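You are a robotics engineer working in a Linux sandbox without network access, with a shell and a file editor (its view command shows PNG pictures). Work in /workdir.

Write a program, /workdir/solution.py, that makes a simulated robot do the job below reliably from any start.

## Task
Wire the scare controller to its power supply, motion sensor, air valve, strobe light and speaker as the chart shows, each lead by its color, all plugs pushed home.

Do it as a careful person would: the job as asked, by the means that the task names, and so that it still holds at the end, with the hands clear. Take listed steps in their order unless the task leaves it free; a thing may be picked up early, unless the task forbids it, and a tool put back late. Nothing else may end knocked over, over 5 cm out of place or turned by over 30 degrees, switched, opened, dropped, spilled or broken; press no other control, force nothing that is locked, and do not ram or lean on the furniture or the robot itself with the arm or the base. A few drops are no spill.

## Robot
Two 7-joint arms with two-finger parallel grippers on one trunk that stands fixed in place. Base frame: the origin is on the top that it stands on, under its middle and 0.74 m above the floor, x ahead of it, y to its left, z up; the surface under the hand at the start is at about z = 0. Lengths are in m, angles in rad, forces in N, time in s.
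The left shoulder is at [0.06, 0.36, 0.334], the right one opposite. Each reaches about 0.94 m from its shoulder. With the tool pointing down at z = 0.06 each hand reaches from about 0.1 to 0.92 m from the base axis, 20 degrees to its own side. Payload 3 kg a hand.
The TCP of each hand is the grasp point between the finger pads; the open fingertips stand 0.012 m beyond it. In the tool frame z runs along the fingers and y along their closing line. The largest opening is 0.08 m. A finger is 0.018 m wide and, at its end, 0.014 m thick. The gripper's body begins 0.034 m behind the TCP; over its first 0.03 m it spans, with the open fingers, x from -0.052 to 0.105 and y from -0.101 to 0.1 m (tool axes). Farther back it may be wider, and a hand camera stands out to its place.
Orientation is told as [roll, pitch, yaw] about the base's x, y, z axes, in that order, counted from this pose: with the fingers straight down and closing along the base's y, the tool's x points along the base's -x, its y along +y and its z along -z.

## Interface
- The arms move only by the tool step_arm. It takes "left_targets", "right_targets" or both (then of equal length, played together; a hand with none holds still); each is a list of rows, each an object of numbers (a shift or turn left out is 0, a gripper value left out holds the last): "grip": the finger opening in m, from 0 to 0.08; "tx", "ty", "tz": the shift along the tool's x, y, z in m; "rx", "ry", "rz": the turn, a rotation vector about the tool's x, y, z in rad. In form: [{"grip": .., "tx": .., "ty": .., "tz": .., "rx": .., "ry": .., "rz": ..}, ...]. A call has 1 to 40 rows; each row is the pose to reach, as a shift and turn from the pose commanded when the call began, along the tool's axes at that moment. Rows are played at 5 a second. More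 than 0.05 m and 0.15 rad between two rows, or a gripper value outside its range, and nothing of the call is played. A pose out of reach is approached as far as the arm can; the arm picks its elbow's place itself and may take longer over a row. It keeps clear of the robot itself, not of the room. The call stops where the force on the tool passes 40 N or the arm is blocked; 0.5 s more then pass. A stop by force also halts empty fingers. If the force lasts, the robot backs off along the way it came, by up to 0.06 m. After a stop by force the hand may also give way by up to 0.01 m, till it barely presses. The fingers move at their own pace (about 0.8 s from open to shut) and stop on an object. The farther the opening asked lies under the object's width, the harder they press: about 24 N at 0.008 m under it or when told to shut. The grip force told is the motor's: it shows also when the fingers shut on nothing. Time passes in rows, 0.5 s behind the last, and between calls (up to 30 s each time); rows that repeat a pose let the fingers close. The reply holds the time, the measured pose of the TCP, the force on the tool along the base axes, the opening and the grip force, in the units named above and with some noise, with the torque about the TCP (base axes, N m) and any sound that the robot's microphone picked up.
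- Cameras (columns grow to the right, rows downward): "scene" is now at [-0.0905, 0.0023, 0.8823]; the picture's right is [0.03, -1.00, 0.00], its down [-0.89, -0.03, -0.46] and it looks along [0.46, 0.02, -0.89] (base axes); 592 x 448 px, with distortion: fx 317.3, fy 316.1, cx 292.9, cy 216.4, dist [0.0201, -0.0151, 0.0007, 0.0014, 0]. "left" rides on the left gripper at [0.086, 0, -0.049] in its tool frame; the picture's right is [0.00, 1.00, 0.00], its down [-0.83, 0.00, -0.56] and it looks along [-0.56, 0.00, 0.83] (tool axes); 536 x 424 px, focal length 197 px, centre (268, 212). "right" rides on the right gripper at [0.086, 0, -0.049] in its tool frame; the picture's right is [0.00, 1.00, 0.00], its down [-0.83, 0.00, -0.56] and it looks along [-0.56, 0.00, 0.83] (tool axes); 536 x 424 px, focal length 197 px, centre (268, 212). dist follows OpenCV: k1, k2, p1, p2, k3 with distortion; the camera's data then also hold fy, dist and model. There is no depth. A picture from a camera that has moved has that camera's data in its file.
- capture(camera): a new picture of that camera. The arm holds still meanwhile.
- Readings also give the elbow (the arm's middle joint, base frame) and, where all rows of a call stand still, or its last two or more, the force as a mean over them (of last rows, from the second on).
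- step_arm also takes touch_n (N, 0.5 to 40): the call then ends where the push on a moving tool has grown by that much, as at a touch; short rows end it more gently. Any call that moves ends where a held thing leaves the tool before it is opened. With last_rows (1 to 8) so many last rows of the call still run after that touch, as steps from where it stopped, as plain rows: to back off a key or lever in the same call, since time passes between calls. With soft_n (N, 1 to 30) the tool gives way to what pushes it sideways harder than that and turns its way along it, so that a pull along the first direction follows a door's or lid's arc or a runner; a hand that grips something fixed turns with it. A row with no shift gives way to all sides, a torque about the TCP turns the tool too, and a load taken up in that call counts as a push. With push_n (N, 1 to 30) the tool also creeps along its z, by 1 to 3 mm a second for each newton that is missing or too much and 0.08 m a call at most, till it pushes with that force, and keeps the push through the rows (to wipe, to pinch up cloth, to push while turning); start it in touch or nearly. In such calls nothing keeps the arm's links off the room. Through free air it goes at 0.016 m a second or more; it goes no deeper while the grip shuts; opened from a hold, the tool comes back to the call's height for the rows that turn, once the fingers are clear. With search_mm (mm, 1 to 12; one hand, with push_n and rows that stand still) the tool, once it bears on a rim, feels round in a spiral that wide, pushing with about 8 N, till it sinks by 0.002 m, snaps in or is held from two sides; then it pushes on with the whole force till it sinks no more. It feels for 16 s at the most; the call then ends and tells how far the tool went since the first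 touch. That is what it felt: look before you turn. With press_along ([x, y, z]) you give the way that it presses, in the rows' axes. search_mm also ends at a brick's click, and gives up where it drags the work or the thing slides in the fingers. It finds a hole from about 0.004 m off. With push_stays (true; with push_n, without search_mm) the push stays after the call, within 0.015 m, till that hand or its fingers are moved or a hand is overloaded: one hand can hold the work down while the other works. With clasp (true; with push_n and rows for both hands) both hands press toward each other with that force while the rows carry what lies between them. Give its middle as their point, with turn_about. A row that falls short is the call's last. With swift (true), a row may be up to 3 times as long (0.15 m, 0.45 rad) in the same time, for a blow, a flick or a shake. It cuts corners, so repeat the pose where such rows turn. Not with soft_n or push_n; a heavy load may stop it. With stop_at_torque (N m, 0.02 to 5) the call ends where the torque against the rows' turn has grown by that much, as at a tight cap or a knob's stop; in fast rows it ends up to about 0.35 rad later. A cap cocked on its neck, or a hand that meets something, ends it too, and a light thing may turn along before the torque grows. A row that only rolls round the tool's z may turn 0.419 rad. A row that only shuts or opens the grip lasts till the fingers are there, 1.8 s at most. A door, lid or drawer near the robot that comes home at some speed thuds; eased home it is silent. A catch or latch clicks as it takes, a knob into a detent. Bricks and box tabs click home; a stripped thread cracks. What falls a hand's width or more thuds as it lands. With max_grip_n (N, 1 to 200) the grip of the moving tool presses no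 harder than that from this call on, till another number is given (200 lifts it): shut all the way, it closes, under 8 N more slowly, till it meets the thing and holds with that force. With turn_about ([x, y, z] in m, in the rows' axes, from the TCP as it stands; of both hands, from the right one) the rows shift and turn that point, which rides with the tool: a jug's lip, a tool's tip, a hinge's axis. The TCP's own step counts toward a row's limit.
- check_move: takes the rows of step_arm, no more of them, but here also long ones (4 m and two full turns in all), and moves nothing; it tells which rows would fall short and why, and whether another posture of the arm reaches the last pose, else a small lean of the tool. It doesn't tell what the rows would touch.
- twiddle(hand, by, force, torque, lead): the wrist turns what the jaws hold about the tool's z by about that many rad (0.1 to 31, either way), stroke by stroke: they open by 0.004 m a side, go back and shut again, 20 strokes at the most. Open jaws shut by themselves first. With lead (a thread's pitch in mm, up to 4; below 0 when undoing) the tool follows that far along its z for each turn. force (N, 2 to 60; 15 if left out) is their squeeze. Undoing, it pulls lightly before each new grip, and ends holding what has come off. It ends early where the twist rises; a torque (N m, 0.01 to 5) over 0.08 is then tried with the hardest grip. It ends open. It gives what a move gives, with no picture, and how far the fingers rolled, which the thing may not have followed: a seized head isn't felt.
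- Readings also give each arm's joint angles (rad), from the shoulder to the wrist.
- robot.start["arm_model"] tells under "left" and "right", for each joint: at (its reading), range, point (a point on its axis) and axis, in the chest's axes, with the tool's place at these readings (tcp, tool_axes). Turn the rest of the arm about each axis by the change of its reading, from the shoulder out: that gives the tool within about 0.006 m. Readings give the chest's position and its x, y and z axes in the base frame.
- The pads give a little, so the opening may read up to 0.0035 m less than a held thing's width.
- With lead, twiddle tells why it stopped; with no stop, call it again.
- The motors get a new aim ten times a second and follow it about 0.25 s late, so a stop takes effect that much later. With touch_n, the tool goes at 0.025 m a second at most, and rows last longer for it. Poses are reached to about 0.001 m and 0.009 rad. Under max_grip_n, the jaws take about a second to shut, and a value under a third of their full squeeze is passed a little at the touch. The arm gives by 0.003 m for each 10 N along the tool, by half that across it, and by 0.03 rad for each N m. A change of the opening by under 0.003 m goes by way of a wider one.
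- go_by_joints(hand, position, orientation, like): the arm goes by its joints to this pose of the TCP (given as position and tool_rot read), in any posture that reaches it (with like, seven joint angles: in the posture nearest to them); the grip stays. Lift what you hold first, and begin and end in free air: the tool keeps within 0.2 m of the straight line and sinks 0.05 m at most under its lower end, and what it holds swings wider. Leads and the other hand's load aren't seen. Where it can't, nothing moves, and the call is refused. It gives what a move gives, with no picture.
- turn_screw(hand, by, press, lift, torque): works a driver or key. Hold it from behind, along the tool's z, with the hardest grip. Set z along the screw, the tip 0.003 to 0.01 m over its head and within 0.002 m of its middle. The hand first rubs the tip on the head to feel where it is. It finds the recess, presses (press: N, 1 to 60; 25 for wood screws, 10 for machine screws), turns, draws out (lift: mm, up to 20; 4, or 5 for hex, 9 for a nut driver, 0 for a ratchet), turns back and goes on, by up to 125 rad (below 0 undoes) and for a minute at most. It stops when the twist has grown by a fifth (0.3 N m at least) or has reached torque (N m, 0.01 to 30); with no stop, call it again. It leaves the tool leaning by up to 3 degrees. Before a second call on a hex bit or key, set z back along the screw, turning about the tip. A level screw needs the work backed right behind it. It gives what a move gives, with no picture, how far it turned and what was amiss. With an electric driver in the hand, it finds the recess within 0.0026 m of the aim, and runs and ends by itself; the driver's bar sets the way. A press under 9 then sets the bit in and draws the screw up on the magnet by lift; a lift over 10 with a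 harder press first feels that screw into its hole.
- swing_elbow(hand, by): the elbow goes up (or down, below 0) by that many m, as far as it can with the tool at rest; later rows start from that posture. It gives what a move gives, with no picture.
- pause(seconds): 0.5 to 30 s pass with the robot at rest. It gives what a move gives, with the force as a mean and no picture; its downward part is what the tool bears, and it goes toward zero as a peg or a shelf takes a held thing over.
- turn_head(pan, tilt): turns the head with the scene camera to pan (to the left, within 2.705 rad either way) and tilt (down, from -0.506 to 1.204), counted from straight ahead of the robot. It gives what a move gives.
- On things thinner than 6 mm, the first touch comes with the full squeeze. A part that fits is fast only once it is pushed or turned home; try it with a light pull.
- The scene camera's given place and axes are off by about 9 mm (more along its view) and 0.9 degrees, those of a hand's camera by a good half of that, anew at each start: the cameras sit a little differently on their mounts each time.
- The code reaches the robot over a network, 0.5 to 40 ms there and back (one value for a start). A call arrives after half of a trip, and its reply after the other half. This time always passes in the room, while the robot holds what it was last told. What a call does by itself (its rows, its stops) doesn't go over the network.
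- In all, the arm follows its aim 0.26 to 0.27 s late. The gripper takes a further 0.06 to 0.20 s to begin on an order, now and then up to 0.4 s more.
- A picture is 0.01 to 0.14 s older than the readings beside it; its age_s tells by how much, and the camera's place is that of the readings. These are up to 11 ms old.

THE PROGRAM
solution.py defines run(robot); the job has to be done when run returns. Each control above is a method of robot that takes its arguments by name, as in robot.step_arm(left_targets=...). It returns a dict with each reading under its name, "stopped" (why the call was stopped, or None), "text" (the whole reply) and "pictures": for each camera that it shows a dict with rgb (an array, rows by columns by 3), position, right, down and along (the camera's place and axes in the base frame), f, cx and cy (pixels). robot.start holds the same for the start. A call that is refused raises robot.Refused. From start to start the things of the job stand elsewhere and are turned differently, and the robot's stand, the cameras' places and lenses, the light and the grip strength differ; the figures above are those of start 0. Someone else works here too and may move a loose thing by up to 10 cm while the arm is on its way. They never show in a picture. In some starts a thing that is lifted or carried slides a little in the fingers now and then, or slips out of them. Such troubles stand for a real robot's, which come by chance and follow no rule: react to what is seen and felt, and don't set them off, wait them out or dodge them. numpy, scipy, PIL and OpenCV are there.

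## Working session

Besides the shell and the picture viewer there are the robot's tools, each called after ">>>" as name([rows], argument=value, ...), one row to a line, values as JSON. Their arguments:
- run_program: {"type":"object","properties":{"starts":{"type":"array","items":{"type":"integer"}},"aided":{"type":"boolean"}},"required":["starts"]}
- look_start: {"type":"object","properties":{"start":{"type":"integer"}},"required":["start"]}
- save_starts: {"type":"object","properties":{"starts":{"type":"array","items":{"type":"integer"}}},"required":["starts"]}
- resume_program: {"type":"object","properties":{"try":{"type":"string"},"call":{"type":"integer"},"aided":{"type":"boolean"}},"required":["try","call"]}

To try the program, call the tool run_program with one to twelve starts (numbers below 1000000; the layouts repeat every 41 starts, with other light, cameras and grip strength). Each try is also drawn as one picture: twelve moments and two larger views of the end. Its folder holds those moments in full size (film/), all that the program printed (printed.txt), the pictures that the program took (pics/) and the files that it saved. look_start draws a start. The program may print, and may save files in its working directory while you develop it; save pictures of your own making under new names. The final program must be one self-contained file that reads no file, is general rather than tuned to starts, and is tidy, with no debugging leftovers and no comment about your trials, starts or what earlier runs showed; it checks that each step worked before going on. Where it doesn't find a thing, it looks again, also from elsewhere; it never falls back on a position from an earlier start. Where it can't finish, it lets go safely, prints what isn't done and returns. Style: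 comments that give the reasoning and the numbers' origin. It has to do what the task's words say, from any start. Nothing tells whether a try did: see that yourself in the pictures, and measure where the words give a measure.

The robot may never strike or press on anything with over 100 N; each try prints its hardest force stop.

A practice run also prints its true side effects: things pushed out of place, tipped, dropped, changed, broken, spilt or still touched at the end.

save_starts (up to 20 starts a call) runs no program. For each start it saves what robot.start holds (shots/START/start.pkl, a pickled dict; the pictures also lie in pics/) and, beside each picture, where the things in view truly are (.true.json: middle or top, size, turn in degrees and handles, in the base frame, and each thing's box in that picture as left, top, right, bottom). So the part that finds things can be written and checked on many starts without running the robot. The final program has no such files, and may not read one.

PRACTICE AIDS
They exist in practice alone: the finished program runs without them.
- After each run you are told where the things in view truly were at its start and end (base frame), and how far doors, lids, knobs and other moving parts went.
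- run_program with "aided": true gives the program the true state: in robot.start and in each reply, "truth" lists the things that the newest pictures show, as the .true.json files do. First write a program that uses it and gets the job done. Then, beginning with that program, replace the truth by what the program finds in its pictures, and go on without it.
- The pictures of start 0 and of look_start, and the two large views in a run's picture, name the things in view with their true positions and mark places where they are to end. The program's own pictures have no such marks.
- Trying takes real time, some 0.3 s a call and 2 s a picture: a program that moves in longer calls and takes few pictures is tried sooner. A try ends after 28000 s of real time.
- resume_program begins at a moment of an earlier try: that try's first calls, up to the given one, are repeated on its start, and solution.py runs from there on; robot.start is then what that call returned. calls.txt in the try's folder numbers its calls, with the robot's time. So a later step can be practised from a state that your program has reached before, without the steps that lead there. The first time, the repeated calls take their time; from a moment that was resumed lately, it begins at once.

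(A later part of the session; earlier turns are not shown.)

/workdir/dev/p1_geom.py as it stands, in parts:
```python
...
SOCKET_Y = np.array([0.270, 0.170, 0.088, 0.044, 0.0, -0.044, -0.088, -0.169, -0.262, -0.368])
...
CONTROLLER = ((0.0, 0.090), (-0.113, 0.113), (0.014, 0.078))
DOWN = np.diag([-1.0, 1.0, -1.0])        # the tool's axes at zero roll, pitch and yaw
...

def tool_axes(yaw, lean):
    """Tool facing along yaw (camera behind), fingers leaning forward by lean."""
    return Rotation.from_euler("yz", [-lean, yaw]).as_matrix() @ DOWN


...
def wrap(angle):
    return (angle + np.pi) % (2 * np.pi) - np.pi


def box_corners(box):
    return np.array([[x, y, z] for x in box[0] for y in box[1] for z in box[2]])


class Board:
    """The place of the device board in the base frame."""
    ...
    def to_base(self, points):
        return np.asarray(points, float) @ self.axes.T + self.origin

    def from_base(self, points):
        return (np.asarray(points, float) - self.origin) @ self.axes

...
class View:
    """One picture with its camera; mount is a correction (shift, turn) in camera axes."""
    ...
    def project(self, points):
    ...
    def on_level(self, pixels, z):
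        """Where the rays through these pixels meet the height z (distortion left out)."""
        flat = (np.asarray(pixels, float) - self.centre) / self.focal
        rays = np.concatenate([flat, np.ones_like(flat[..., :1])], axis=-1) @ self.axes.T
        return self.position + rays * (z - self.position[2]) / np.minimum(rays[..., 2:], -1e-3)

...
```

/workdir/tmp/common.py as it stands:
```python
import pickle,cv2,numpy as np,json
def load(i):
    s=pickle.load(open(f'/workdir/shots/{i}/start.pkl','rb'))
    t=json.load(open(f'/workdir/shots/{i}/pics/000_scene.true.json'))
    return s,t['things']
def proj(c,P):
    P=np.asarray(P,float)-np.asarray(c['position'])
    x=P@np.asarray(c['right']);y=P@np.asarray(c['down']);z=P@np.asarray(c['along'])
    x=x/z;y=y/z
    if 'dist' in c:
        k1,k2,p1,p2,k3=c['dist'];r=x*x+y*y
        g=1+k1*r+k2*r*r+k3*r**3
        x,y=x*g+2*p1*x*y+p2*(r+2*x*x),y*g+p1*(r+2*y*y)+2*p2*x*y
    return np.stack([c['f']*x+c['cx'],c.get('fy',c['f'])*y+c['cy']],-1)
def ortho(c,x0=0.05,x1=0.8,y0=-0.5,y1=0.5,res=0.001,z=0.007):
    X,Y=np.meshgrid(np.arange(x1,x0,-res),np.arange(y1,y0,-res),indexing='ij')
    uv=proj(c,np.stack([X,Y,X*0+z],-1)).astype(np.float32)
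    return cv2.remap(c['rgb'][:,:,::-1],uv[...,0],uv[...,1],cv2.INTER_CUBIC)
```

View /workdir/tmp/a.png

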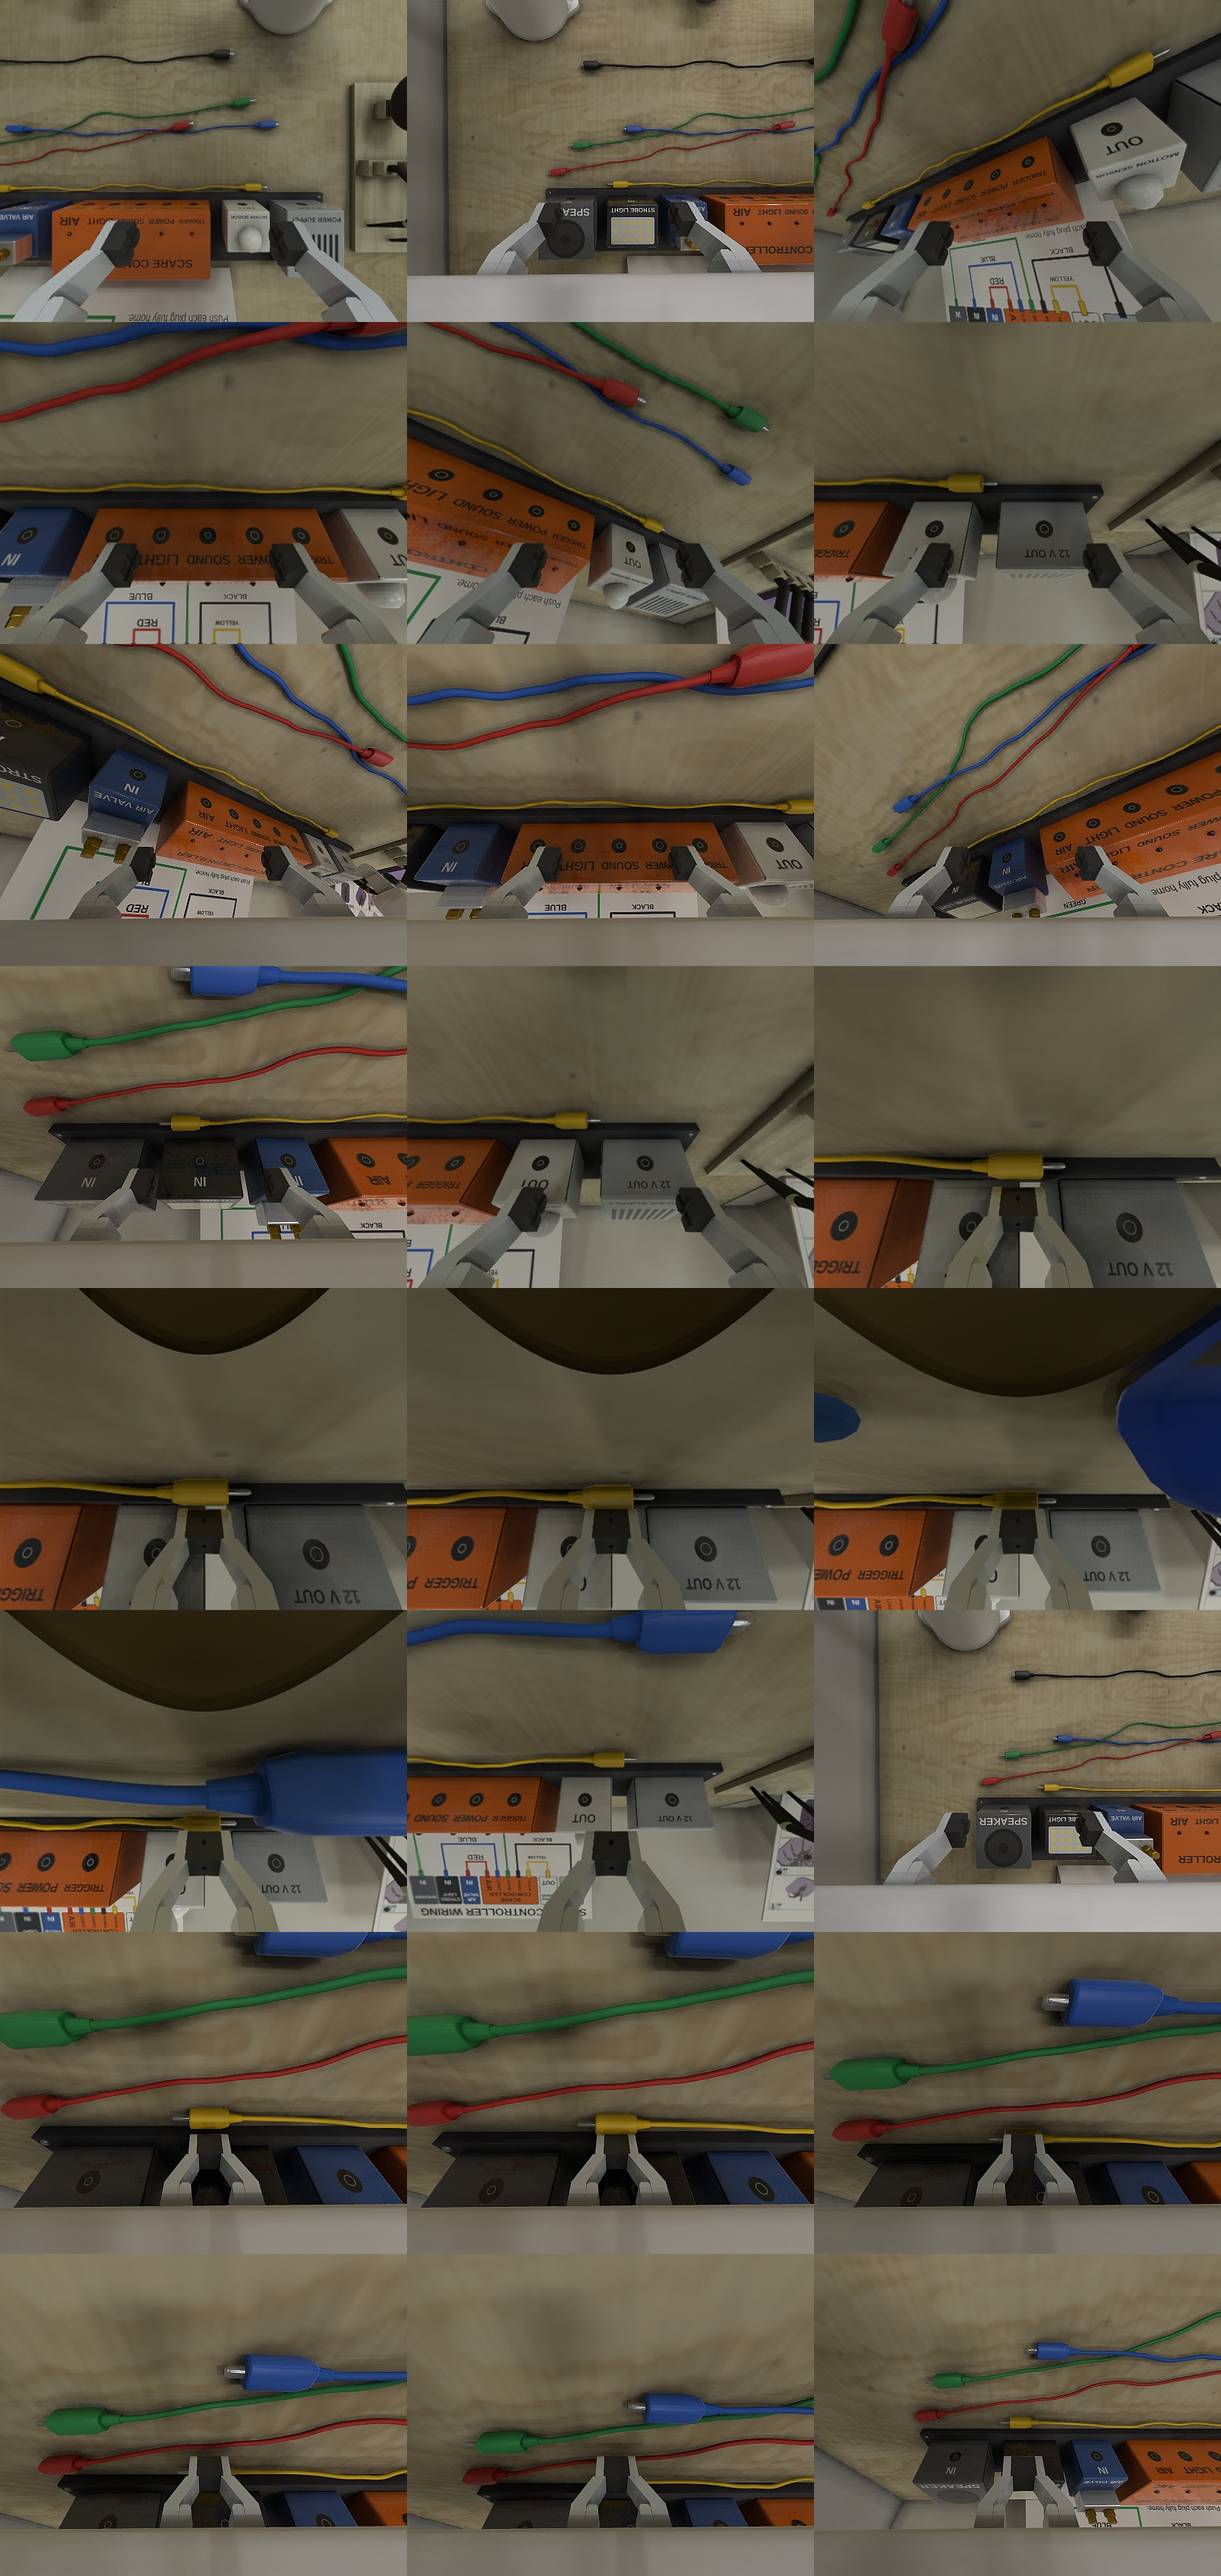

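```bash
cd /workdir; python3 -c "
import pickle,numpy as np
np.set_printoptions(suppress=True,precision=4,linewidth=200)
s=pickle.load(open('shots/0/start.pkl','rb'))
print(s.keys())
import pprint
pprint.pprint(s['arm_model'],width=200)
print(s['text'][:1500])
for i in range(0,40,3):
    s=pickle.load(open(f'shots/{i}/start.pkl','rb'))
    print(i,s['left_position'],s['left_tool_rot'],s['right_position'],s['right_tool_rot'],s['head pan, tilt'],s['left_joint angles'])
"; cat runs/008_start14/printed.txt | tail -40 | cut -c1-330
```

```text
dict_keys(['stopped', 'text', 'clock', 'left_position', 'left_tool_rot', 'left_ft_force', 'left_torque', 'left_gripper_width', 'left_grasp_force', 'left_joint angles', 'left_elbow', 'right_position', 'right_tool_rot', 'right_ft_force', 'right_torque', 'right_gripper_width', 'right_grasp_force', 'right_joint angles', 'right_elbow', 'chest position', 'chest axes', 'head pan, tilt', 'pictures', 'arm_model'])
{'left': {'at': [0.08081, -0.05411, 0.07697, 2.23053, 0.00506, 0.96499, 0.15499],
          'axis': [[0.0, 0.0, -1.0], [0.0808, 0.9967, 0.0], [0.0538, -0.0044, -0.9985], [0.1571, 0.9876, 0.0042], [-0.8122, 0.1268, 0.5695], [0.1543, 0.988, 0.0001], [0.0, -0.0001, 1.0]],
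          'point': [[0.06, 0.36, 0.0], [0.06, 0.36, 0.0], [0.043, 0.3614, 0.3156], [0.1243, 0.3484, 0.32], [0.4826, 0.2921, 0.1691], [0.4826, 0.2921, 0.1691], [0.5695, 0.2785, 0.0621]],
          'range': [[-2.86234, 2.86234], [-1.72788, 1.72788], [-2.86234, 2.86234], [0.10472, 3.03687], [-2.86234, 2.86234], [-0.57596, 3.12414], [-3.64774, 2.07694]],
          'slides': [False, False, False, False, False, False, False],
          'tcp': [0.5695, 0.2785, -0.0379],
          'tool_axes': [[-1.0, 0.0, 0.0], [0.0, 1.0, 0.0001], [0.0, 0.0001, -1.0]]},
 'right': {'at': [0.09791, 0.13771, 0.10664, 2.04273, -0.0178, 0.96185, 0.2138],
           'axis': [[0.0, 0.0, 1.0], [-0.0977, 0.9952, 0.0], [0.1366, 0.0134, 0.9905], [-0.2022, 0.9792, 0.0146], [0.8016, 0.1741, -0.5719], [-0.2122, 0.9772, 0.0], [0.0, 0.0001, -1.0]],
           'point': [[0.06, -0.36, 0.0], [0.06, -0.36, 0.0], [0.1032, -0.3558, 0.313], [0.1832, -0.3391, 0.3018], [0.5374, -0.2637, 0.1498], [0.5374, -0.2637, 0.1498], [0.6234, -0.245, 0.0428]],
           'range': [[-2.86234, 2.86234], [-1.72788, 1.72788], [-2.86234, 2.86234], [0.10472, 3.03687], [-2.86234, 2.86234], [-0.57596, 3.12414], [-3.64774, 2.07694]],
           'slides': [False, False, False, False, False, False, False],
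           'tcp': [0.6234, -0.245, -0.0572],
           'tool_axes': [[-1.0, 0.0001, 0.0], [0.0001, 1.0, 0.0001], [0.0, 0.0001, -1.0]]}}
clock: 0.0
left_position: [0.5695, 0.2786, 0.296]
left_tool_rot: [0.0, 0.0, 0.0]
left_ft_force: [0.3, 0.0, -0.2]
left_torque: [0.0, -0.01, -0.01]
left_gripper_width: 0.0799
left_grasp_force: 0.1
left_joint angles: [0.08, -0.054, 0.077, 2.231, 0.005, 0.965, 0.155]
left_elbow: [0.1255, 0.3487, 0.6505]
right_position: [0.6235, -0.2448, 0.2769]
right_tool_rot: [0.0, 0.0, 0.0]
right_ft_force: [1.1, 0.0, 0.1]
right_torque: [0.01, 0.0, 0.0]
right_gripper_width: 0.0802
right_grasp_force: 0.1
right_joint angles: [0.098, 0.138, 0.106, 2.042, -0.017, 0.962, 0.215]
right_elbow: [0.1797, -0.3396, 0.6366]
chest position: [-0.0001, -0.0001, 0.334]
chest axes: [[1.0, 0.0, 0.0], [0.0, 1.0, 0.0], [0.0, 0.0, 1.0]]
head pan, tilt: [0.033, 1.093]
0 [0.5695, 0.2786, 0.296] [0.0, 0.0, 0.0] [0.6235, -0.2448, 0.2769] [0.0, 0.0, 0.0] [0.033, 1.093] [0.08, -0.054, 0.077, 2.231, 0.005, 0.965, 0.155]
3 [0.6395, 0.1898, 0.3788] [0.0, 0.0, 0.0] [0.5858, -0.3413, 0.3062] [0.0, 0.0, 0.0] [-0.099, 1.091] [0.195, 0.143, 0.096, 1.766, -0.014, 1.234, 0.295]
6 [0.6584, 0.2038, 0.3314] [0.0, 0.0, 0.0] [0.5085, -0.2823, 0.3406] [0.0, 0.0, 0.0] [0.082, 1.087] [0.171, 0.215, 0.091, 1.792, -0.021, 1.136, 0.269]
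9 [0.5432, 0.1425, 0.3563] [0.0, 0.0, 0.0] [0.476, -0.2949, 0.289] [0.0, 0.0, 0.0] [-0.045, 1.058] [0.339, -0.072, 0.082, 2.089, 0.007, 1.124, 0.419]
12 [0.5139, 0.1835, 0.331] [0.0, 0.0, 0.0] [0.6092, -0.219, 0.2973] [0.0, 0.0, 0.0] [-0.031, 1.023] [0.25, -0.178, 0.115, 2.274, 0.024, 1.044, 0.353]
15 [0.5976, 0.2748, 0.3427] [0.0, 0.0, 0.0] [0.6003, -0.3508, 0.3827] [0.0, 0.0, 0.0] [-0.086, 1.124] [0.106, -0.017, 0.051, 2.061, 0.002, 1.098, 0.157]
18 [0.5317, 0.0634, 0.3293] [0.0, 0.0, 0.0] [0.5081, -0.4533, 0.2991] [0.0, 0.0, 0.0] [-0.19, 1.127] [0.464, 0.031, 0.098, 2.039, -0.003, 1.072, 0.564]
21 [0.5343, 0.1673, 0.297] [0.0, -0.001, 0.0] [0.4563, -0.2554, 0.3494] [0.0, 0.0, 0.0] [0.009, 1.086] [0.274, -0.068, 0.11, 2.243, 0.009, 0.965, 0.379]
24 [0.5859, 0.1617, 0.3421] [0.0, 0.0, 0.0] [0.57, -0.3255, 0.2925] [0.0, 0.0, 0.0] [0.117, 1.11] [0.271, 0.035, 0.091, 1.998, -0.003, 1.108, 0.363]
27 [0.5751, 0.3312, 0.3752] [0.0, 0.0, 0.0] [0.6387, -0.2225, 0.3475] [0.0, 0.0, 0.0] [-0.072, 1.089] [0.017, -0.126, 0.037, 2.101, 0.005, 1.166, 0.052]
30 [0.5924, 0.2969, 0.3301] [0.0, 0.0, 0.0] [0.5544, -0.227, 0.3625] [0.0, 0.0, 0.0] [-0.161, 1.082] [0.072, -0.031, 0.045, 2.112, 0.002, 1.061, 0.117]
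33 [0.5682, 0.0745, 0.3039] [0.0, 0.0, 0.0] [0.489, -0.3915, 0.3658] [0.0, 0.0, 0.0] [-0.14, 1.068] [0.424, 0.131, 0.091, 1.977, -0.014, 1.033, 0.522]
36 [0.5413, 0.3407, 0.3839] [0.0, 0.0, 0.0] [0.5394, -0.1494, 0.2943] [0.0, 0.0, 0.0] [-0.07, 1.038] [0.038, -0.234, 0.002, 2.194, 0.0, 1.182, 0.04]
39 [0.6286, 0.2284, 0.3015] [0.0, 0.0, 0.0] [0.5435, -0.2677, 0.3704] [0.0, 0.0, 0.0] [-0.009, 1.065] [0.136, 0.134, 0.094, 1.979, -0.014, 1.028, 0.237]
0.24  o o b . . . . . j j j
0.20  o o o . . . . . j j j
0.16  o o o o . . . . b j j
0.12  o o o o . . b b j j j
yaw 180
0.40  p p . . . . . . . . .
0.36  p p . . . . . . . . .
0.32  p p . . . . . . . . .
0.28  p . . . . . . . . . j
0.24  p . . . . . . . . j j
0.20  p o b . . . . . . j j
0.16  o o b b . . . . j j j
0.12  o o o b . . . . j j j
[([0.428, 0.295, 0.007], 180.0, 90), ([0.431, -0.185, 0.007], 1.0, 90)]
move [0.3867 0.295  0.1043] right -> [0.387, 0.2942, 0.1051] [0.0, -0.398, -0.005] F [-1.1, -0.1, 1.0] T [0.01, 0.01, 0.0] w 0.0397 0.0 t 10.1  []
cap 2 right
move [0.418  0.295  0.0307] right -> [0.4161, 0.2962, 0.0298] [0.002, -0.398, -0.004] F [-0.1, 0.2, -0.4] T [0.02, 0.02, 0.02] w 0.0397 0.1 t 11.3  []
cap 3 right
move [0.4219 0.295  0.0215] right -> [0.4204, 0.2963, 0.0207] [0.0, -0.4, -0.004] F [0.5, -0.8, 2.4] T [-0.02, -0.04, 0.01] w 0.0402 0.3 t 12.5  []
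cap 4 right
move [0.4219 0.295  0.0215] right -> [0.4205, 0.2962, 0.0209] [0.0, -0.4, -0.004] F [-0.4, -1.7, 3.4] T [-0.02, -0.02, 0.01] w 0.0286 41.1 t 13.6  []
cap 5 right
[([0.429, 0.298, 0.008], 90.0, 92), ([0.431, -0.183, 0.007], 2.0, 90)]
move [0.4119 0.295  0.0465] right -> [0.4123, 0.2958, 0.0461] [-0.002, -0.402, 0.0] F [0.1, -0.4, -0.7] T [0.0, 0.01, -0.01] w 0.0286 40.8 t 14.6  []
cap 6 right
[([0.421, 0.298, 0.033], 90.0, 92), ([0.431, -0.179, 0.007], 1.0, 90)]
move [0.3519 0.295  0.0465] right -> [0.3531, 0.2957, 0.0466] [-0.002, -0.402, 0.0] F [1.6, 0.2, 0.3] T [0.02, 0.03, 0.06] w 0.0286 40.9 t 15.5  []
cap 7 right
[([0.362, 0.298, 0.033], 89.0, 92), ([0.431, -0.174, 0.007], -178.0, 90)]
move [0.3419 0.295  0.0465] right -> [0.3418, 0.295, 0.0468] [-0.004, -0.403, -0.499] F [-0.4, -1.0, 0.0] T [-0.02, -0.01, 0.03] w 0.0286 40.5 t 16.9  []
cap 8 right
[([0.351, 0.293, 0.033], 56.0, 92), ([0.43, -0.166, 0.007], -173.0, 90)]
move [0.3419 0.295  0.0225] right -> [0.3428, 0.2954, 0.0224] [-0.002, -0.403, -0.499] F [-0.2, 0.5, -0.6] T [0.0, 0.01, -0.02] w 0.0286 40.9 t 17.6  []
move [0.3419 0.295  0.0225] right -> [0.3428, 0.2953, 0.0225] [-0.002, -0.403, -0.497] F [-0.4, 0.3, -1.0] T [-0.02, -0.01, 0.01] w 0.0447 0.1 t 18.6  []
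cap 9 right
[([0.351, 0.297, 0.007], -15.0, 90), ([0.43, -0.166, 0.007], -172.0, 90)]
move [0.3419 0.295  0.1215] right -> [0.3423, 0.2928, 0.1214] [-0.004, -0.403, -0.497] F [0.2, 0.1, 0.2] T [-0.03, 0.0, 0.03] w 0.0447 0.0 t 19.8  []
move [0.424 0.1   0.22 ] right -> [0.4241, 0.1, 0.2204] [0.005, 0.593, 0.005] F [0.6, -0.1, -0.4] T [-0.02, -0.01, 0.0] w 0.0798 0.1 t 22.1  []
cap 10 right
[([0.351, 0.297, 0.007], -15.0, 90), ([0.43, -0.166, 0.007], -172.0, 90)]
```

```bash
cd /workdir/dev; python3 t_board.py > ../tmp/boards.txt; python3 - <<'E'
import re,numpy as np,sys
sys.path.insert(0,'/workdir/tmp')
from common import load
from p1_geom import *
from scipy.spatial.transform import Rotation as Rot
def axes(yaw,lean,roll): return Rot.from_euler('ZXY',[yaw,roll,-lean]).as_matrix()@DOWN
def dist(side,p,R):
    W=p-0.207*R[:,2]; v=R.T@(np.array([0.06,0.36*side,0.334])-W)
    return np.hypot(np.hypot(v[0],v[1])-0.088,v[2])
for l in open('../tmp/boards.txt'):
    i=int(l.split()[0]); x=np.array(re.findall(r'\[([^\]]*)\]',l)[1].split(),float)
    b=Board(*x[:3]); s,t=load(i)
    p=b.to_base([-0.012,SOCKET_Y[9],0.051]); q=b.to_base([-0.045,SOCKET_Y[9],0.051]);p0=b.to_base([-0.012,SOCKET_Y[0],0.051])
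    need=[r for r in range(0,40) if dist(1,p,axes(b.yaw,0.3,-np.radians(r)))<0.712]
    need0=[r for r in range(0,40) if dist(-1,p0,axes(b.yaw,0.3,np.radians(r)))<0.712]
    pl={}
    for th in t:
        if th['name'].endswith('plug'): pl.setdefault(th['name'][:3],[]).append(b.from_base(th['centre'])[:2].round(2).tolist())
    print(i,x[:2].round(3),'roll9',need[:1],'roll0',need0[:1],'right d %.3f'%dist(-1,q,axes(b.yaw,0.2,0)),' '.join(k+str(sorted(v,key=lambda a:-a[1])).replace(' ','') for k,v in sorted(pl.items(),key=lambda kv:-np.mean([a[0] for a in kv[1]]))))
E
```

```text
0 [0.464 0.05 ] roll9 [0] roll0 [0] right d 0.256 blu[[-0.04,0.08],[-0.06,-0.39]] yel[[-0.09,0.23],[-0.13,-0.24]] bla[[-0.23,0.12],[-0.12,-0.34]] red[[-0.18,0.08],[-0.18,-0.39]] gre[[-0.2,0.28],[-0.28,-0.26]]
1 [0.465 0.054] roll9 [0] roll0 [0] right d 0.253 blu[[-0.07,0.07],[-0.1,-0.4]] red[[-0.09,0.15],[-0.14,-0.32]] yel[[-0.14,0.27],[-0.1,-0.21]] bla[[-0.11,0.07],[-0.28,-0.35]] gre[[-0.28,0.34],[-0.2,-0.2]]
2 [0.454 0.036] roll9 [0] roll0 [0] right d 0.244 blu[[-0.06,0.17],[-0.07,-0.31]] yel[[-0.13,0.26],[-0.1,-0.22]] red[[-0.14,0.19],[-0.15,-0.28]] bla[[-0.24,0.04],[-0.13,-0.42]] gre[[-0.26,0.24],[-0.19,-0.3]]
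3 [0.434 0.034] roll9 [0] roll0 [0] right d 0.226 blu[[-0.01,0.11],[-0.08,-0.36]] yel[[-0.1,0.24],[-0.0,-0.22]] gre[[-0.17,0.29],[-0.15,-0.26]] red[[-0.14,0.12],[-0.18,-0.35]] bla[[-0.15,0.21],[-0.23,-0.25]]
4 [0.445 0.105] roll9 [0] roll0 [2] right d 0.250 blu[[-0.05,0.07],[-0.02,-0.4]] yel[[-0.09,0.24],[-0.09,-0.24]] red[[-0.15,0.15],[-0.15,-0.32]] gre[[-0.1,0.33],[-0.2,-0.21]] bla[[-0.21,0.06],[-0.1,-0.4]]
5 [0.432 0.046] roll9 [0] roll0 [0] right d 0.230 yel[[0.01,0.34],[-0.0,-0.14]] red[[-0.02,0.19],[-0.02,-0.28]] blu[[-0.03,0.04],[-0.09,-0.43]] gre[[-0.1,0.28],[-0.16,-0.26]] bla[[-0.28,0.1],[-0.2,-0.37]]
6 [0.432 0.069] roll9 [0] roll0 [0] right d 0.223 yel[[-0.01,0.21],[-0.06,-0.27]] blu[[-0.04,0.13],[-0.04,-0.34]] red[[-0.12,0.0],[-0.04,-0.47]] gre[[-0.1,0.31],[-0.17,-0.23]] bla[[-0.25,0.15],[-0.2,-0.32]]
7 [0.461 0.041] roll9 [0] roll0 [0] right d 0.245 blu[[-0.07,0.08],[-0.09,-0.4]] yel[[-0.07,0.2],[-0.11,-0.28]] red[[-0.16,0.06],[-0.15,-0.41]] gre[[-0.17,0.31],[-0.19,-0.24]] bla[[-0.23,0.1],[-0.2,-0.37]]
8 [0.459 0.046] roll9 [0] roll0 [0] right d 0.248 yel[[-0.05,0.22],[-0.11,-0.26]] blu[[-0.04,0.12],[-0.12,-0.34]] red[[-0.18,0.11],[-0.16,-0.37]] gre[[-0.16,0.26],[-0.19,-0.28]] bla[[-0.27,0.08],[-0.2,-0.39]]
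9 [0.468 0.001] roll9 [5] roll0 [0] right d 0.263 blu[[-0.05,0.18],[-0.12,-0.29]] red[[-0.18,0.08],[-0.12,-0.39]] yel[[-0.14,0.19],[-0.16,-0.28]] gre[[-0.15,0.29],[-0.19,-0.26]] bla[[-0.23,0.13],[-0.26,-0.34]]
10 [0.424 0.083] roll9 [0] roll0 [0] right d 0.222 blu[[-0.02,0.12],[-0.04,-0.36]] yel[[-0.08,0.35],[-0.06,-0.13]] gre[[-0.16,0.34],[-0.08,-0.21]] red[[-0.19,0.13],[-0.12,-0.34]] bla[[-0.13,0.23],[-0.2,-0.24]]
11 [0.446 0.048] roll9 [0] roll0 [0] right d 0.240 red[[-0.03,-0.0],[-0.07,-0.48]] blu[[-0.06,0.15],[-0.07,-0.33]] yel[[-0.15,0.27],[-0.08,-0.21]] bla[[-0.29,-0.0],[-0.14,-0.44]] gre[[-0.25,0.3],[-0.2,-0.24]]
12 [0.472 0.041] roll9 [0] roll0 [0] right d 0.270 blu[[-0.04,0.1],[-0.09,-0.38]] yel[[-0.06,0.18],[-0.11,-0.29]] gre[[-0.06,0.31],[-0.15,-0.23]] red[[-0.15,0.16],[-0.17,-0.31]] bla[[-0.25,0.01],[-0.21,-0.46]]
13 [0.431 0.048] roll9 [0] roll0 [0] right d 0.223 yel[[-0.02,0.18],[-0.01,-0.3]] blu[[-0.02,0.05],[-0.06,-0.42]] red[[-0.07,0.12],[-0.1,-0.33]] gre[[-0.16,0.31],[-0.07,-0.23]] bla[[-0.29,0.14],[-0.25,-0.33]]
14 [0.45  0.099] roll9 [0] roll0 [0] right d 0.256 yel[[-0.02,0.2],[-0.02,-0.28]] red[[-0.14,0.06],[-0.05,-0.41]] blu[[-0.14,0.22],[-0.14,-0.25]] gre[[-0.18,0.18],[-0.11,-0.36]] bla[[-0.27,0.14],[-0.27,-0.33]]
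15 [0.466 0.037] roll9 [0] roll0 [0] right d 0.262 red[[-0.05,0.13],[-0.04,-0.34]] yel[[-0.09,0.29],[-0.06,-0.19]] blu[[-0.1,0.09],[-0.12,-0.39]] gre[[-0.19,0.27],[-0.27,-0.27]] bla[[-0.31,0.24],[-0.33,-0.24]]
16 [ 0.468 -0.078] roll9 [] roll0 [0] right d 0.271 yel[[-0.13,0.26],[-0.05,-0.21]] blu[[-0.09,0.15],[-0.1,-0.33]] gre[[-0.22,0.35],[-0.14,-0.2]] bla[[-0.21,0.04],[-0.16,-0.43]] red[[-0.23,0.18],[-0.22,-0.29]]
17 [0.435 0.033] roll9 [0] roll0 [0] right d 0.224 yel[[-0.04,0.28],[-0.11,-0.19]] blu[[-0.11,0.21],[-0.09,-0.25]] red[[-0.22,0.18],[-0.14,-0.29]] gre[[-0.15,0.33],[-0.26,-0.21]] bla[[-0.33,0.14],[-0.21,-0.32]]
18 [ 0.434 -0.049] roll9 [17] roll0 [0] right d 0.232 blu[[-0.04,0.04],[-0.02,-0.44]] yel[[-0.13,0.21],[-0.07,-0.27]] gre[[-0.16,0.34],[-0.15,-0.21]] red[[-0.19,0.1],[-0.12,-0.37]] bla[[-0.32,0.15]]
19 [ 0.458 -0.011] roll9 [5] roll0 [0] right d 0.244 blu[[-0.08,0.11],[-0.11,-0.36]] yel[[-0.14,0.2],[-0.12,-0.28]] gre[[-0.21,0.34],[-0.13,-0.21]] red[[-0.21,0.18],[-0.21,-0.3]] bla[[-0.29,0.11]]
20 [0.418 0.084] roll9 [0] roll0 [0] right d 0.222 blu[[-0.02,0.08],[-0.03,-0.39]] yel[[-0.04,0.2],[-0.05,-0.28]] bla[[-0.13,-0.01],[-0.08,-0.48]] gre[[-0.07,0.32],[-0.15,-0.22]] red[[-0.09,0.08],[-0.14,-0.39]]
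21 [0.449 0.052] roll9 [0] roll0 [0] right d 0.243 yel[[-0.06,0.27],[-0.03,-0.21]] blu[[-0.08,0.11],[-0.05,-0.36]] red[[-0.03,0.05],[-0.1,-0.42]] gre[[-0.04,0.19],[-0.1,-0.35]] bla[[-0.26,0.21],[-0.25,-0.26]]
22 [0.46  0.042] roll9 [0] roll0 [0] right d 0.247 yel[[-0.04,0.22],[-0.11,-0.25]] blu[[-0.08,0.11],[-0.07,-0.36]] bla[[-0.09,-0.02],[-0.17,-0.49]] gre[[-0.23,0.35],[-0.2,-0.2]] red[[-0.29,0.13],[-0.17,-0.31]]
23 [0.46  0.049] roll9 [0] roll0 [0] right d 0.253 blu[[-0.04,0.1],[-0.06,-0.38]] yel[[-0.11,0.18],[-0.05,-0.3]] red[[-0.07,0.1],[-0.11,-0.37]] bla[[-0.18,-0.02],[-0.05,-0.47]] gre[[-0.21,0.26],[-0.19,-0.29]]
24 [0.424 0.055] roll9 [0] roll0 [0] right d 0.221 blu[[0.0,0.09],[-0.0,-0.38]] yel[[0.0,0.27],[-0.06,-0.21]] red[[-0.08,0.11],[-0.18,-0.36]] gre[[-0.09,0.3],[-0.18,-0.25]] bla[[-0.19,0.19],[-0.26,-0.28]]
25 [0.46 0.04] roll9 [0] roll0 [0] right d 0.252 blu[[-0.05,0.15],[-0.06,-0.33]] yel[[-0.15,0.32],[-0.14,-0.16]] gre[[-0.22,0.23],[-0.1,-0.3]] red[[-0.16,0.19],[-0.19,-0.28]] bla[[-0.24,0.08],[-0.2,-0.39]]
26 [ 0.45  -0.003] roll9 [2] roll0 [0] right d 0.237 blu[[-0.06,0.06],[-0.06,-0.41]] yel[[-0.13,0.32],[-0.09,-0.16]] red[[-0.08,0.14],[-0.18,-0.32]] gre[[-0.19,0.19],[-0.1,-0.34]] bla[[-0.2,0.1],[-0.22,-0.38]]
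27 [0.464 0.099] roll9 [0] roll0 [3] right d 0.266 blu[[-0.07,0.14],[-0.04,-0.34]] yel[[-0.09,0.25],[-0.11,-0.23]] red[[-0.14,0.23],[-0.15,-0.25]] bla[[-0.18,0.0],[-0.18,-0.47]] gre[[-0.24,0.29],[-0.29,-0.24]]
28 [0.428 0.031] roll9 [0] roll0 [0] right d 0.220 blu[[-0.06,0.12],[-0.08,-0.35]] yel[[-0.07,0.22],[-0.09,-0.26]] red[[-0.12,0.09],[-0.12,-0.38]] gre[[-0.1,0.34],[-0.17,-0.2]] bla[[-0.28,0.2],[-0.21,-0.27]]
29 [ 0.433 -0.01 ] roll9 [2] roll0 [0] right d 0.224 blu[[-0.05,0.13],[-0.01,-0.34]] yel[[-0.03,0.27],[-0.04,-0.2]] gre[[-0.08,0.32],[-0.11,-0.23]] bla[[-0.12,0.19],[-0.08,-0.28]] red[[-0.14,0.07],[-0.13,-0.41]]
30 [0.452 0.01 ] roll9 [0] roll0 [0] right d 0.240 yel[[-0.04,0.27],[-0.04,-0.21]] blu[[-0.05,0.09],[-0.1,-0.38]] gre[[-0.12,0.26],[-0.18,-0.29]] red[[-0.22,0.25],[-0.12,-0.21]] bla[[-0.24,0.05],[-0.23,-0.42]]
31 [ 0.433 -0.009] roll9 [2] roll0 [0] right d 0.227 yel[[-0.02,0.35],[-0.01,-0.13]] blu[[-0.05,0.08],[-0.03,-0.38]] red[[-0.11,0.24],[-0.02,-0.23]] gre[[-0.16,0.28],[-0.15,-0.27]] bla[[-0.24,0.08],[-0.21,-0.39]]
32 [0.456 0.069] roll9 [0] roll0 [0] right d 0.257 blu[[-0.03,0.17],[-0.06,-0.31]] yel[[-0.08,0.24],[-0.03,-0.23]] red[[-0.14,0.06],[-0.11,-0.42]] bla[[-0.14,0.17],[-0.25,-0.28]] gre[[-0.2,0.16],[-0.2,-0.39]]
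33 [ 0.461 -0.055] roll9 [25] roll0 [0] right d 0.255 blu[[-0.08,0.06],[-0.04,-0.42]] yel[[-0.09,0.32],[-0.1,-0.16]] gre[[-0.18,0.25],[-0.1,-0.29]] bla[[-0.14,-0.01],[-0.16,-0.49]] red[[-0.23,0.22],[-0.17,-0.25]]
34 [0.45  0.033] roll9 [0] roll0 [0] right d 0.234 blu[[-0.03,0.09],[-0.09,-0.38]] red[[-0.07,0.01],[-0.06,-0.46]] yel[[-0.09,0.25],[-0.1,-0.23]] gre[[-0.21,0.2],[-0.21,-0.35]] bla[[-0.3,0.17],[-0.26,-0.3]]
35 [0.442 0.046] roll9 [0] roll0 [0] right d 0.234 yel[[-0.08,0.28],[-0.02,-0.2]] blu[[-0.03,0.2],[-0.07,-0.26]] red[[-0.08,0.07],[-0.12,-0.41]] gre[[-0.12,0.29],[-0.11,-0.26]] bla[[-0.2,0.14],[-0.22,-0.33]]
36 [0.435 0.095] roll9 [0] roll0 [0] right d 0.237 blu[[-0.03,0.06],[-0.08,-0.41]] yel[[-0.07,0.19],[-0.08,-0.29]] red[[-0.2,0.16],[-0.12,-0.31]] gre[[-0.11,0.24],[-0.22,-0.29]] bla[[-0.24,0.08],[-0.18,-0.39]]
37 [0.44  0.003] roll9 [0] roll0 [0] right d 0.223 red[[-0.05,0.17],[-0.01,-0.3]] yel[[-0.03,0.33],[-0.05,-0.15]] gre[[-0.2,0.21],[-0.09,-0.33]] blu[[-0.13,0.18],[-0.17,-0.29]] bla[[-0.29,0.07],[-0.21,-0.4]]
38 [0.455 0.035] roll9 [0] roll0 [0] right d 0.250 blu[[-0.06,0.19],[-0.07,-0.29]] red[[-0.13,0.09],[-0.05,-0.38]] yel[[-0.13,0.24],[-0.11,-0.24]] gre[[-0.17,0.22],[-0.2,-0.33]] bla[[-0.27,0.2],[-0.25,-0.28]]
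39 [0.442 0.053] roll9 [0] roll0 [0] right d 0.232 yel[[-0.05,0.31],[-0.01,-0.16]] blu[[-0.05,0.07],[-0.05,-0.4]] gre[[-0.12,0.32],[-0.17,-0.22]] red[[-0.19,0.2],[-0.13,-0.27]] bla[[-0.22,0.16],[-0.27,-0.31]]
```

```bash
cd /workdir/dev; python3 - <<'E'
s=open('p1_geom.py').read()
s=s.replace('''def tool_axes(yaw, lean):
    """Tool facing along yaw (camera behind), fingers leaning forward by lean."""
    return Rotation.from_euler("yz", [-lean, yaw]).as_matrix() @ DOWN
''','''def make_pose(position, yaw=0.0, lean=0.0, roll=0.0):
    """A tool pose: it faces along yaw with its camera behind, the fingers lean forward,
    and the whole hand is then rolled about the level line that it faces along."""
    return np.array([*position, yaw, lean, roll], float)


def tool_axes(pose):
    return Rotation.from_euler("ZXY", [pose[3], pose[5], -pose[4]]).as_matrix() @ DOWN


def shifted(pose, shift):
    return pose + np.r_[shift, 0.0, 0.0, 0.0]


def at_height(pose, z):
    return shifted(pose, [0.0, 0.0, z - pose[2]])
''')
open('p1_geom.py','w').write(s)
E
cat > p5_hand.py <<'E'


# ---------------------------------------------------------------- moving
class Trouble(Exception):
    """A step did not work out; the job is looked at anew."""


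class Hand:
    """One arm.  Every move is reckoned from the measured pose, so errors don't add up."""

    def __init__(self, rig, name, side):
        self.rig, self.name, self.side = rig, name, side
        self.mount = np.zeros(6)
        self.yaw = 0.0                   # counted on through half turns, like the wrist joint

    def read(self, what):
        return np.array(self.rig.reading[f"{self.name}_{what}"], float)

    @property
    def pose(self):
        turn = Rotation.from_euler("xyz", self.read("tool_rot"))
        yaw, roll, pitch = turn.as_euler("ZXY")
        return make_pose(self.read("position"), self.yaw + wrap(yaw - self.yaw), -pitch, roll)

    @property
    def width(self):
        return float(self.read("gripper_width"))

    def rows(self, poses, grip=None):
        start = self.pose
        axes = tool_axes(start)
        rows = []
        for pose in poses:
            shift = axes.T @ (pose[:3] - start[:3])
            turn = Rotation.from_matrix(axes.T @ tool_axes(pose)).as_rotvec()
            row = dict(zip(("tx", "ty", "tz", "rx", "ry", "rz"), map(float, np.r_[shift, turn])))
            if grip is not None:
                row["grip"] = float(grip)
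            rows.append(row)
        return {self.name + "_targets": rows}

    def path(self, waypoints, step, turn):
        poses, last = [], self.pose
        for pose in waypoints:
            change = pose - last
            count = max(np.linalg.norm(change[:3]) / step, np.linalg.norm(change[3:]) / turn, 1)
            poses += list(np.linspace(last, pose, int(np.ceil(count)) + 1)[1:])
            last = pose
        return poses

    def can_follow(self, *waypoints):
        rows = self.rows(self.path(waypoints, 0.25, 1.0))
        try:
            return "fall short" not in self.rig.robot.check_move(**rows)["text"]
        except self.rig.robot.Refused:
            return False

    def play(self, poses, grip=None, **options):
        """One call; tells whether it ran to its end."""
        reply = self.rig.reading = self.rig.robot.step_arm(**self.rows(poses, grip), **options)
        self.yaw = poses[-1][3]
        self.yaw = self.pose[3]
        return not reply["stopped"] and "out of reach" not in reply["text"]

    def move(self, *waypoints, grip=None, step=0.04, hold=0, **options):
        poses = self.path(waypoints, step, 0.12) + [waypoints[-1]] * hold
        # 22 rows turn less than half a turn, so a call's rotation vectors stay unambiguous.
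        for first in range(0, len(poses), 22):
            if not self.play(poses[first:first + 22], grip, **options):
                return False
        return True

    def look(self):
        return View(self.rig.robot.capture(camera=self.name)["pictures"][self.name], self.mount)
E
cat > harness.py <<'E'


# ---- development harness
import pickle as _pickle, time as _time, traceback as _tb
np.set_printoptions(suppress=True, precision=4, linewidth=220)
LOG = []
class _Spy:
    def __init__(s, robot):
        s._r = robot; s.start = robot.start; s.Refused = robot.Refused; s.last = robot.start; s.n = 0; s.checks = 0
        s.truth = robot.start.get('truth')
        LOG.append(('start', None, dict(robot.start)))
    def __getattr__(s, name):
        f = getattr(s._r, name)
        def call(**kw):
            s.n += 1
            r = f(**kw)
            if name == 'check_move':
                s.checks += 1
                if 'fall short' in r['text'] and VERBOSE > 1: print('      check:', r['text'][:260].replace('\n', ' '))
                return r
            if name == 'capture':
                s.truth = r.get('truth')
                p = dict(r['pictures'][kw['camera']])
                LOG.append(('capture', s.n, dict(camera=kw['camera'], picture=p, truth=s.truth, reading={k: v for k, v in s.last.items() if k not in ('pictures', 'arm_model')})))
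                if VERBOSE: print('    #%d picture %d %s' % (s.n, len(LOG) - 1, kw['camera']))
                return r
            s.last = r
            h = 'left' if 'left_targets' in kw or kw.get('hand') == 'left' else 'right'
            extra = [l for l in r['text'].split('\n') if not l.startswith(('left_', 'right_', 'chest', 'head', 'clock', 'left joint', 'right joint', 'stopped'))]
            if VERBOSE: print('    #%d %s t=%.1f' % (s.n, h[0], r['clock']), r[h + '_position'], r[h + '_tool_rot'], 'F', r[h + '_ft_force'], 'w', r[h + '_gripper_width'], {k: v for k, v in kw.items() if 'targets' not in k} or '', (r['stopped'] or '')[:110], ' '.join(extra)[:230])
            return r
        return call
VERBOSE = 1
_run = run
def run(robot):
    global SPY
    SPY = _Spy(robot); t = _time.time()
    try:
        _run(SPY)
    except Exception:
        print(_tb.format_exc())
    finally:
        print('calls', SPY.n, 'checks', SPY.checks, 'real s', round(_time.time() - t), 'clock', SPY.last['clock'])
        for e in LOG:
            if e[0] == 'capture': e[2]['picture']['rgb'] = cv2.imencode('.png', e[2]['picture']['rgb'])[1]
        _pickle.dump(LOG, open('log.pkl', 'wb'))
E
cat > x_collect.py <<'E'

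def orange_mask(rgb):
    f=rgb.astype(np.float32)+4
    a=np.log(f[...,0]/f[...,1]); b=np.log(f[...,2]/f[...,1])
    return (a>0.5)&(a<1.4)&(b<-0.45)
def coarse(v):
    m=cv2.morphologyEx(orange_mask(v.rgb).astype(np.uint8),cv2.MORPH_CLOSE,np.ones((5,5)))
    m=cv2.morphologyEx(m,cv2.MORPH_OPEN,np.ones((5,5)))
    n,lab,st,c=cv2.connectedComponentsWithStats(m)
    k=1+np.argmax(st[1:,4]); m=(lab==k).astype(np.float32)
    p=v.on_level(c[k],0.046)
    def cost(x):
        im=np.zeros((m.shape[0]*2,m.shape[1]*2),np.uint8)
        h=cv2.convexHull(np.round((v.project(Board(*x[:3]).to_base(box_corners(CONTROLLER)))*2+0.5)*16).astype(np.int32))
        cv2.fillConvexPoly(im,h,255,cv2.LINE_AA,4)
        return np.abs(cv2.resize(im,m.shape[::-1],interpolation=cv2.INTER_AREA)/255-m).sum()
    x0=np.array([p[0]-0.045,p[1],0])
    r=minimize(cost,x0,method='Nelder-Mead',options=dict(initial_simplex=np.vstack([x0,x0+np.diag([.01,.01,.05])]),xatol=3e-4,fatol=1))
    return Board(*r.x)
class Rig: pass
def run(robot):
    rig=Rig(); rig.robot=robot; rig.reading=robot.start
    L,R=Hand(rig,'left',1),Hand(rig,'right',-1)
    b=coarse(View(robot.start['pictures']['scene'])); print(b.origin,b.yaw)
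    park=lambda h: make_pose([0.5,0.36*h.side,0.55])
    for h in (L,R): h.move(park(h))
    robot.capture(camera='scene')
    d=np.radians
    for h in (R,L):
        s=-h.side
        def go(x,y,z,yaw,lean,roll=0):
            h.move(make_pose(b.to_base([x,y*s,z]),b.yaw+d(yaw)*s,d(lean),d(roll)*s),hold=1); h.look()
        h.move(make_pose([0.42,0.0,0.3]))
        go(0.0,0.0,0.24,0,40)
        go(-0.06,0,0.15,0,10)
        go(-0.03,0,0.11,0,20)
        go(-0.03,-0.04,0.115,45,20)
        go(-0.03,0.04,0.115,-45,20)
        go(-0.10,0.0,0.11,0,-15)
        go(-0.04,0.18 if s>0 else 0.17,0.11,0,18)
        go(-0.04,0.24 if s>0 else 0.26,0.11,0,18)
        for y in (0.16*s,-0.16*s):
            h.move(make_pose([0.424,b.origin[1]-0.06+y,0.22],0,-0.594),hold=1); h.look()
        h.move(park(h))
E
cat p1_geom.py p5_hand.py x_collect.py harness.py > ../solution.py
```

```text
(no output)
```

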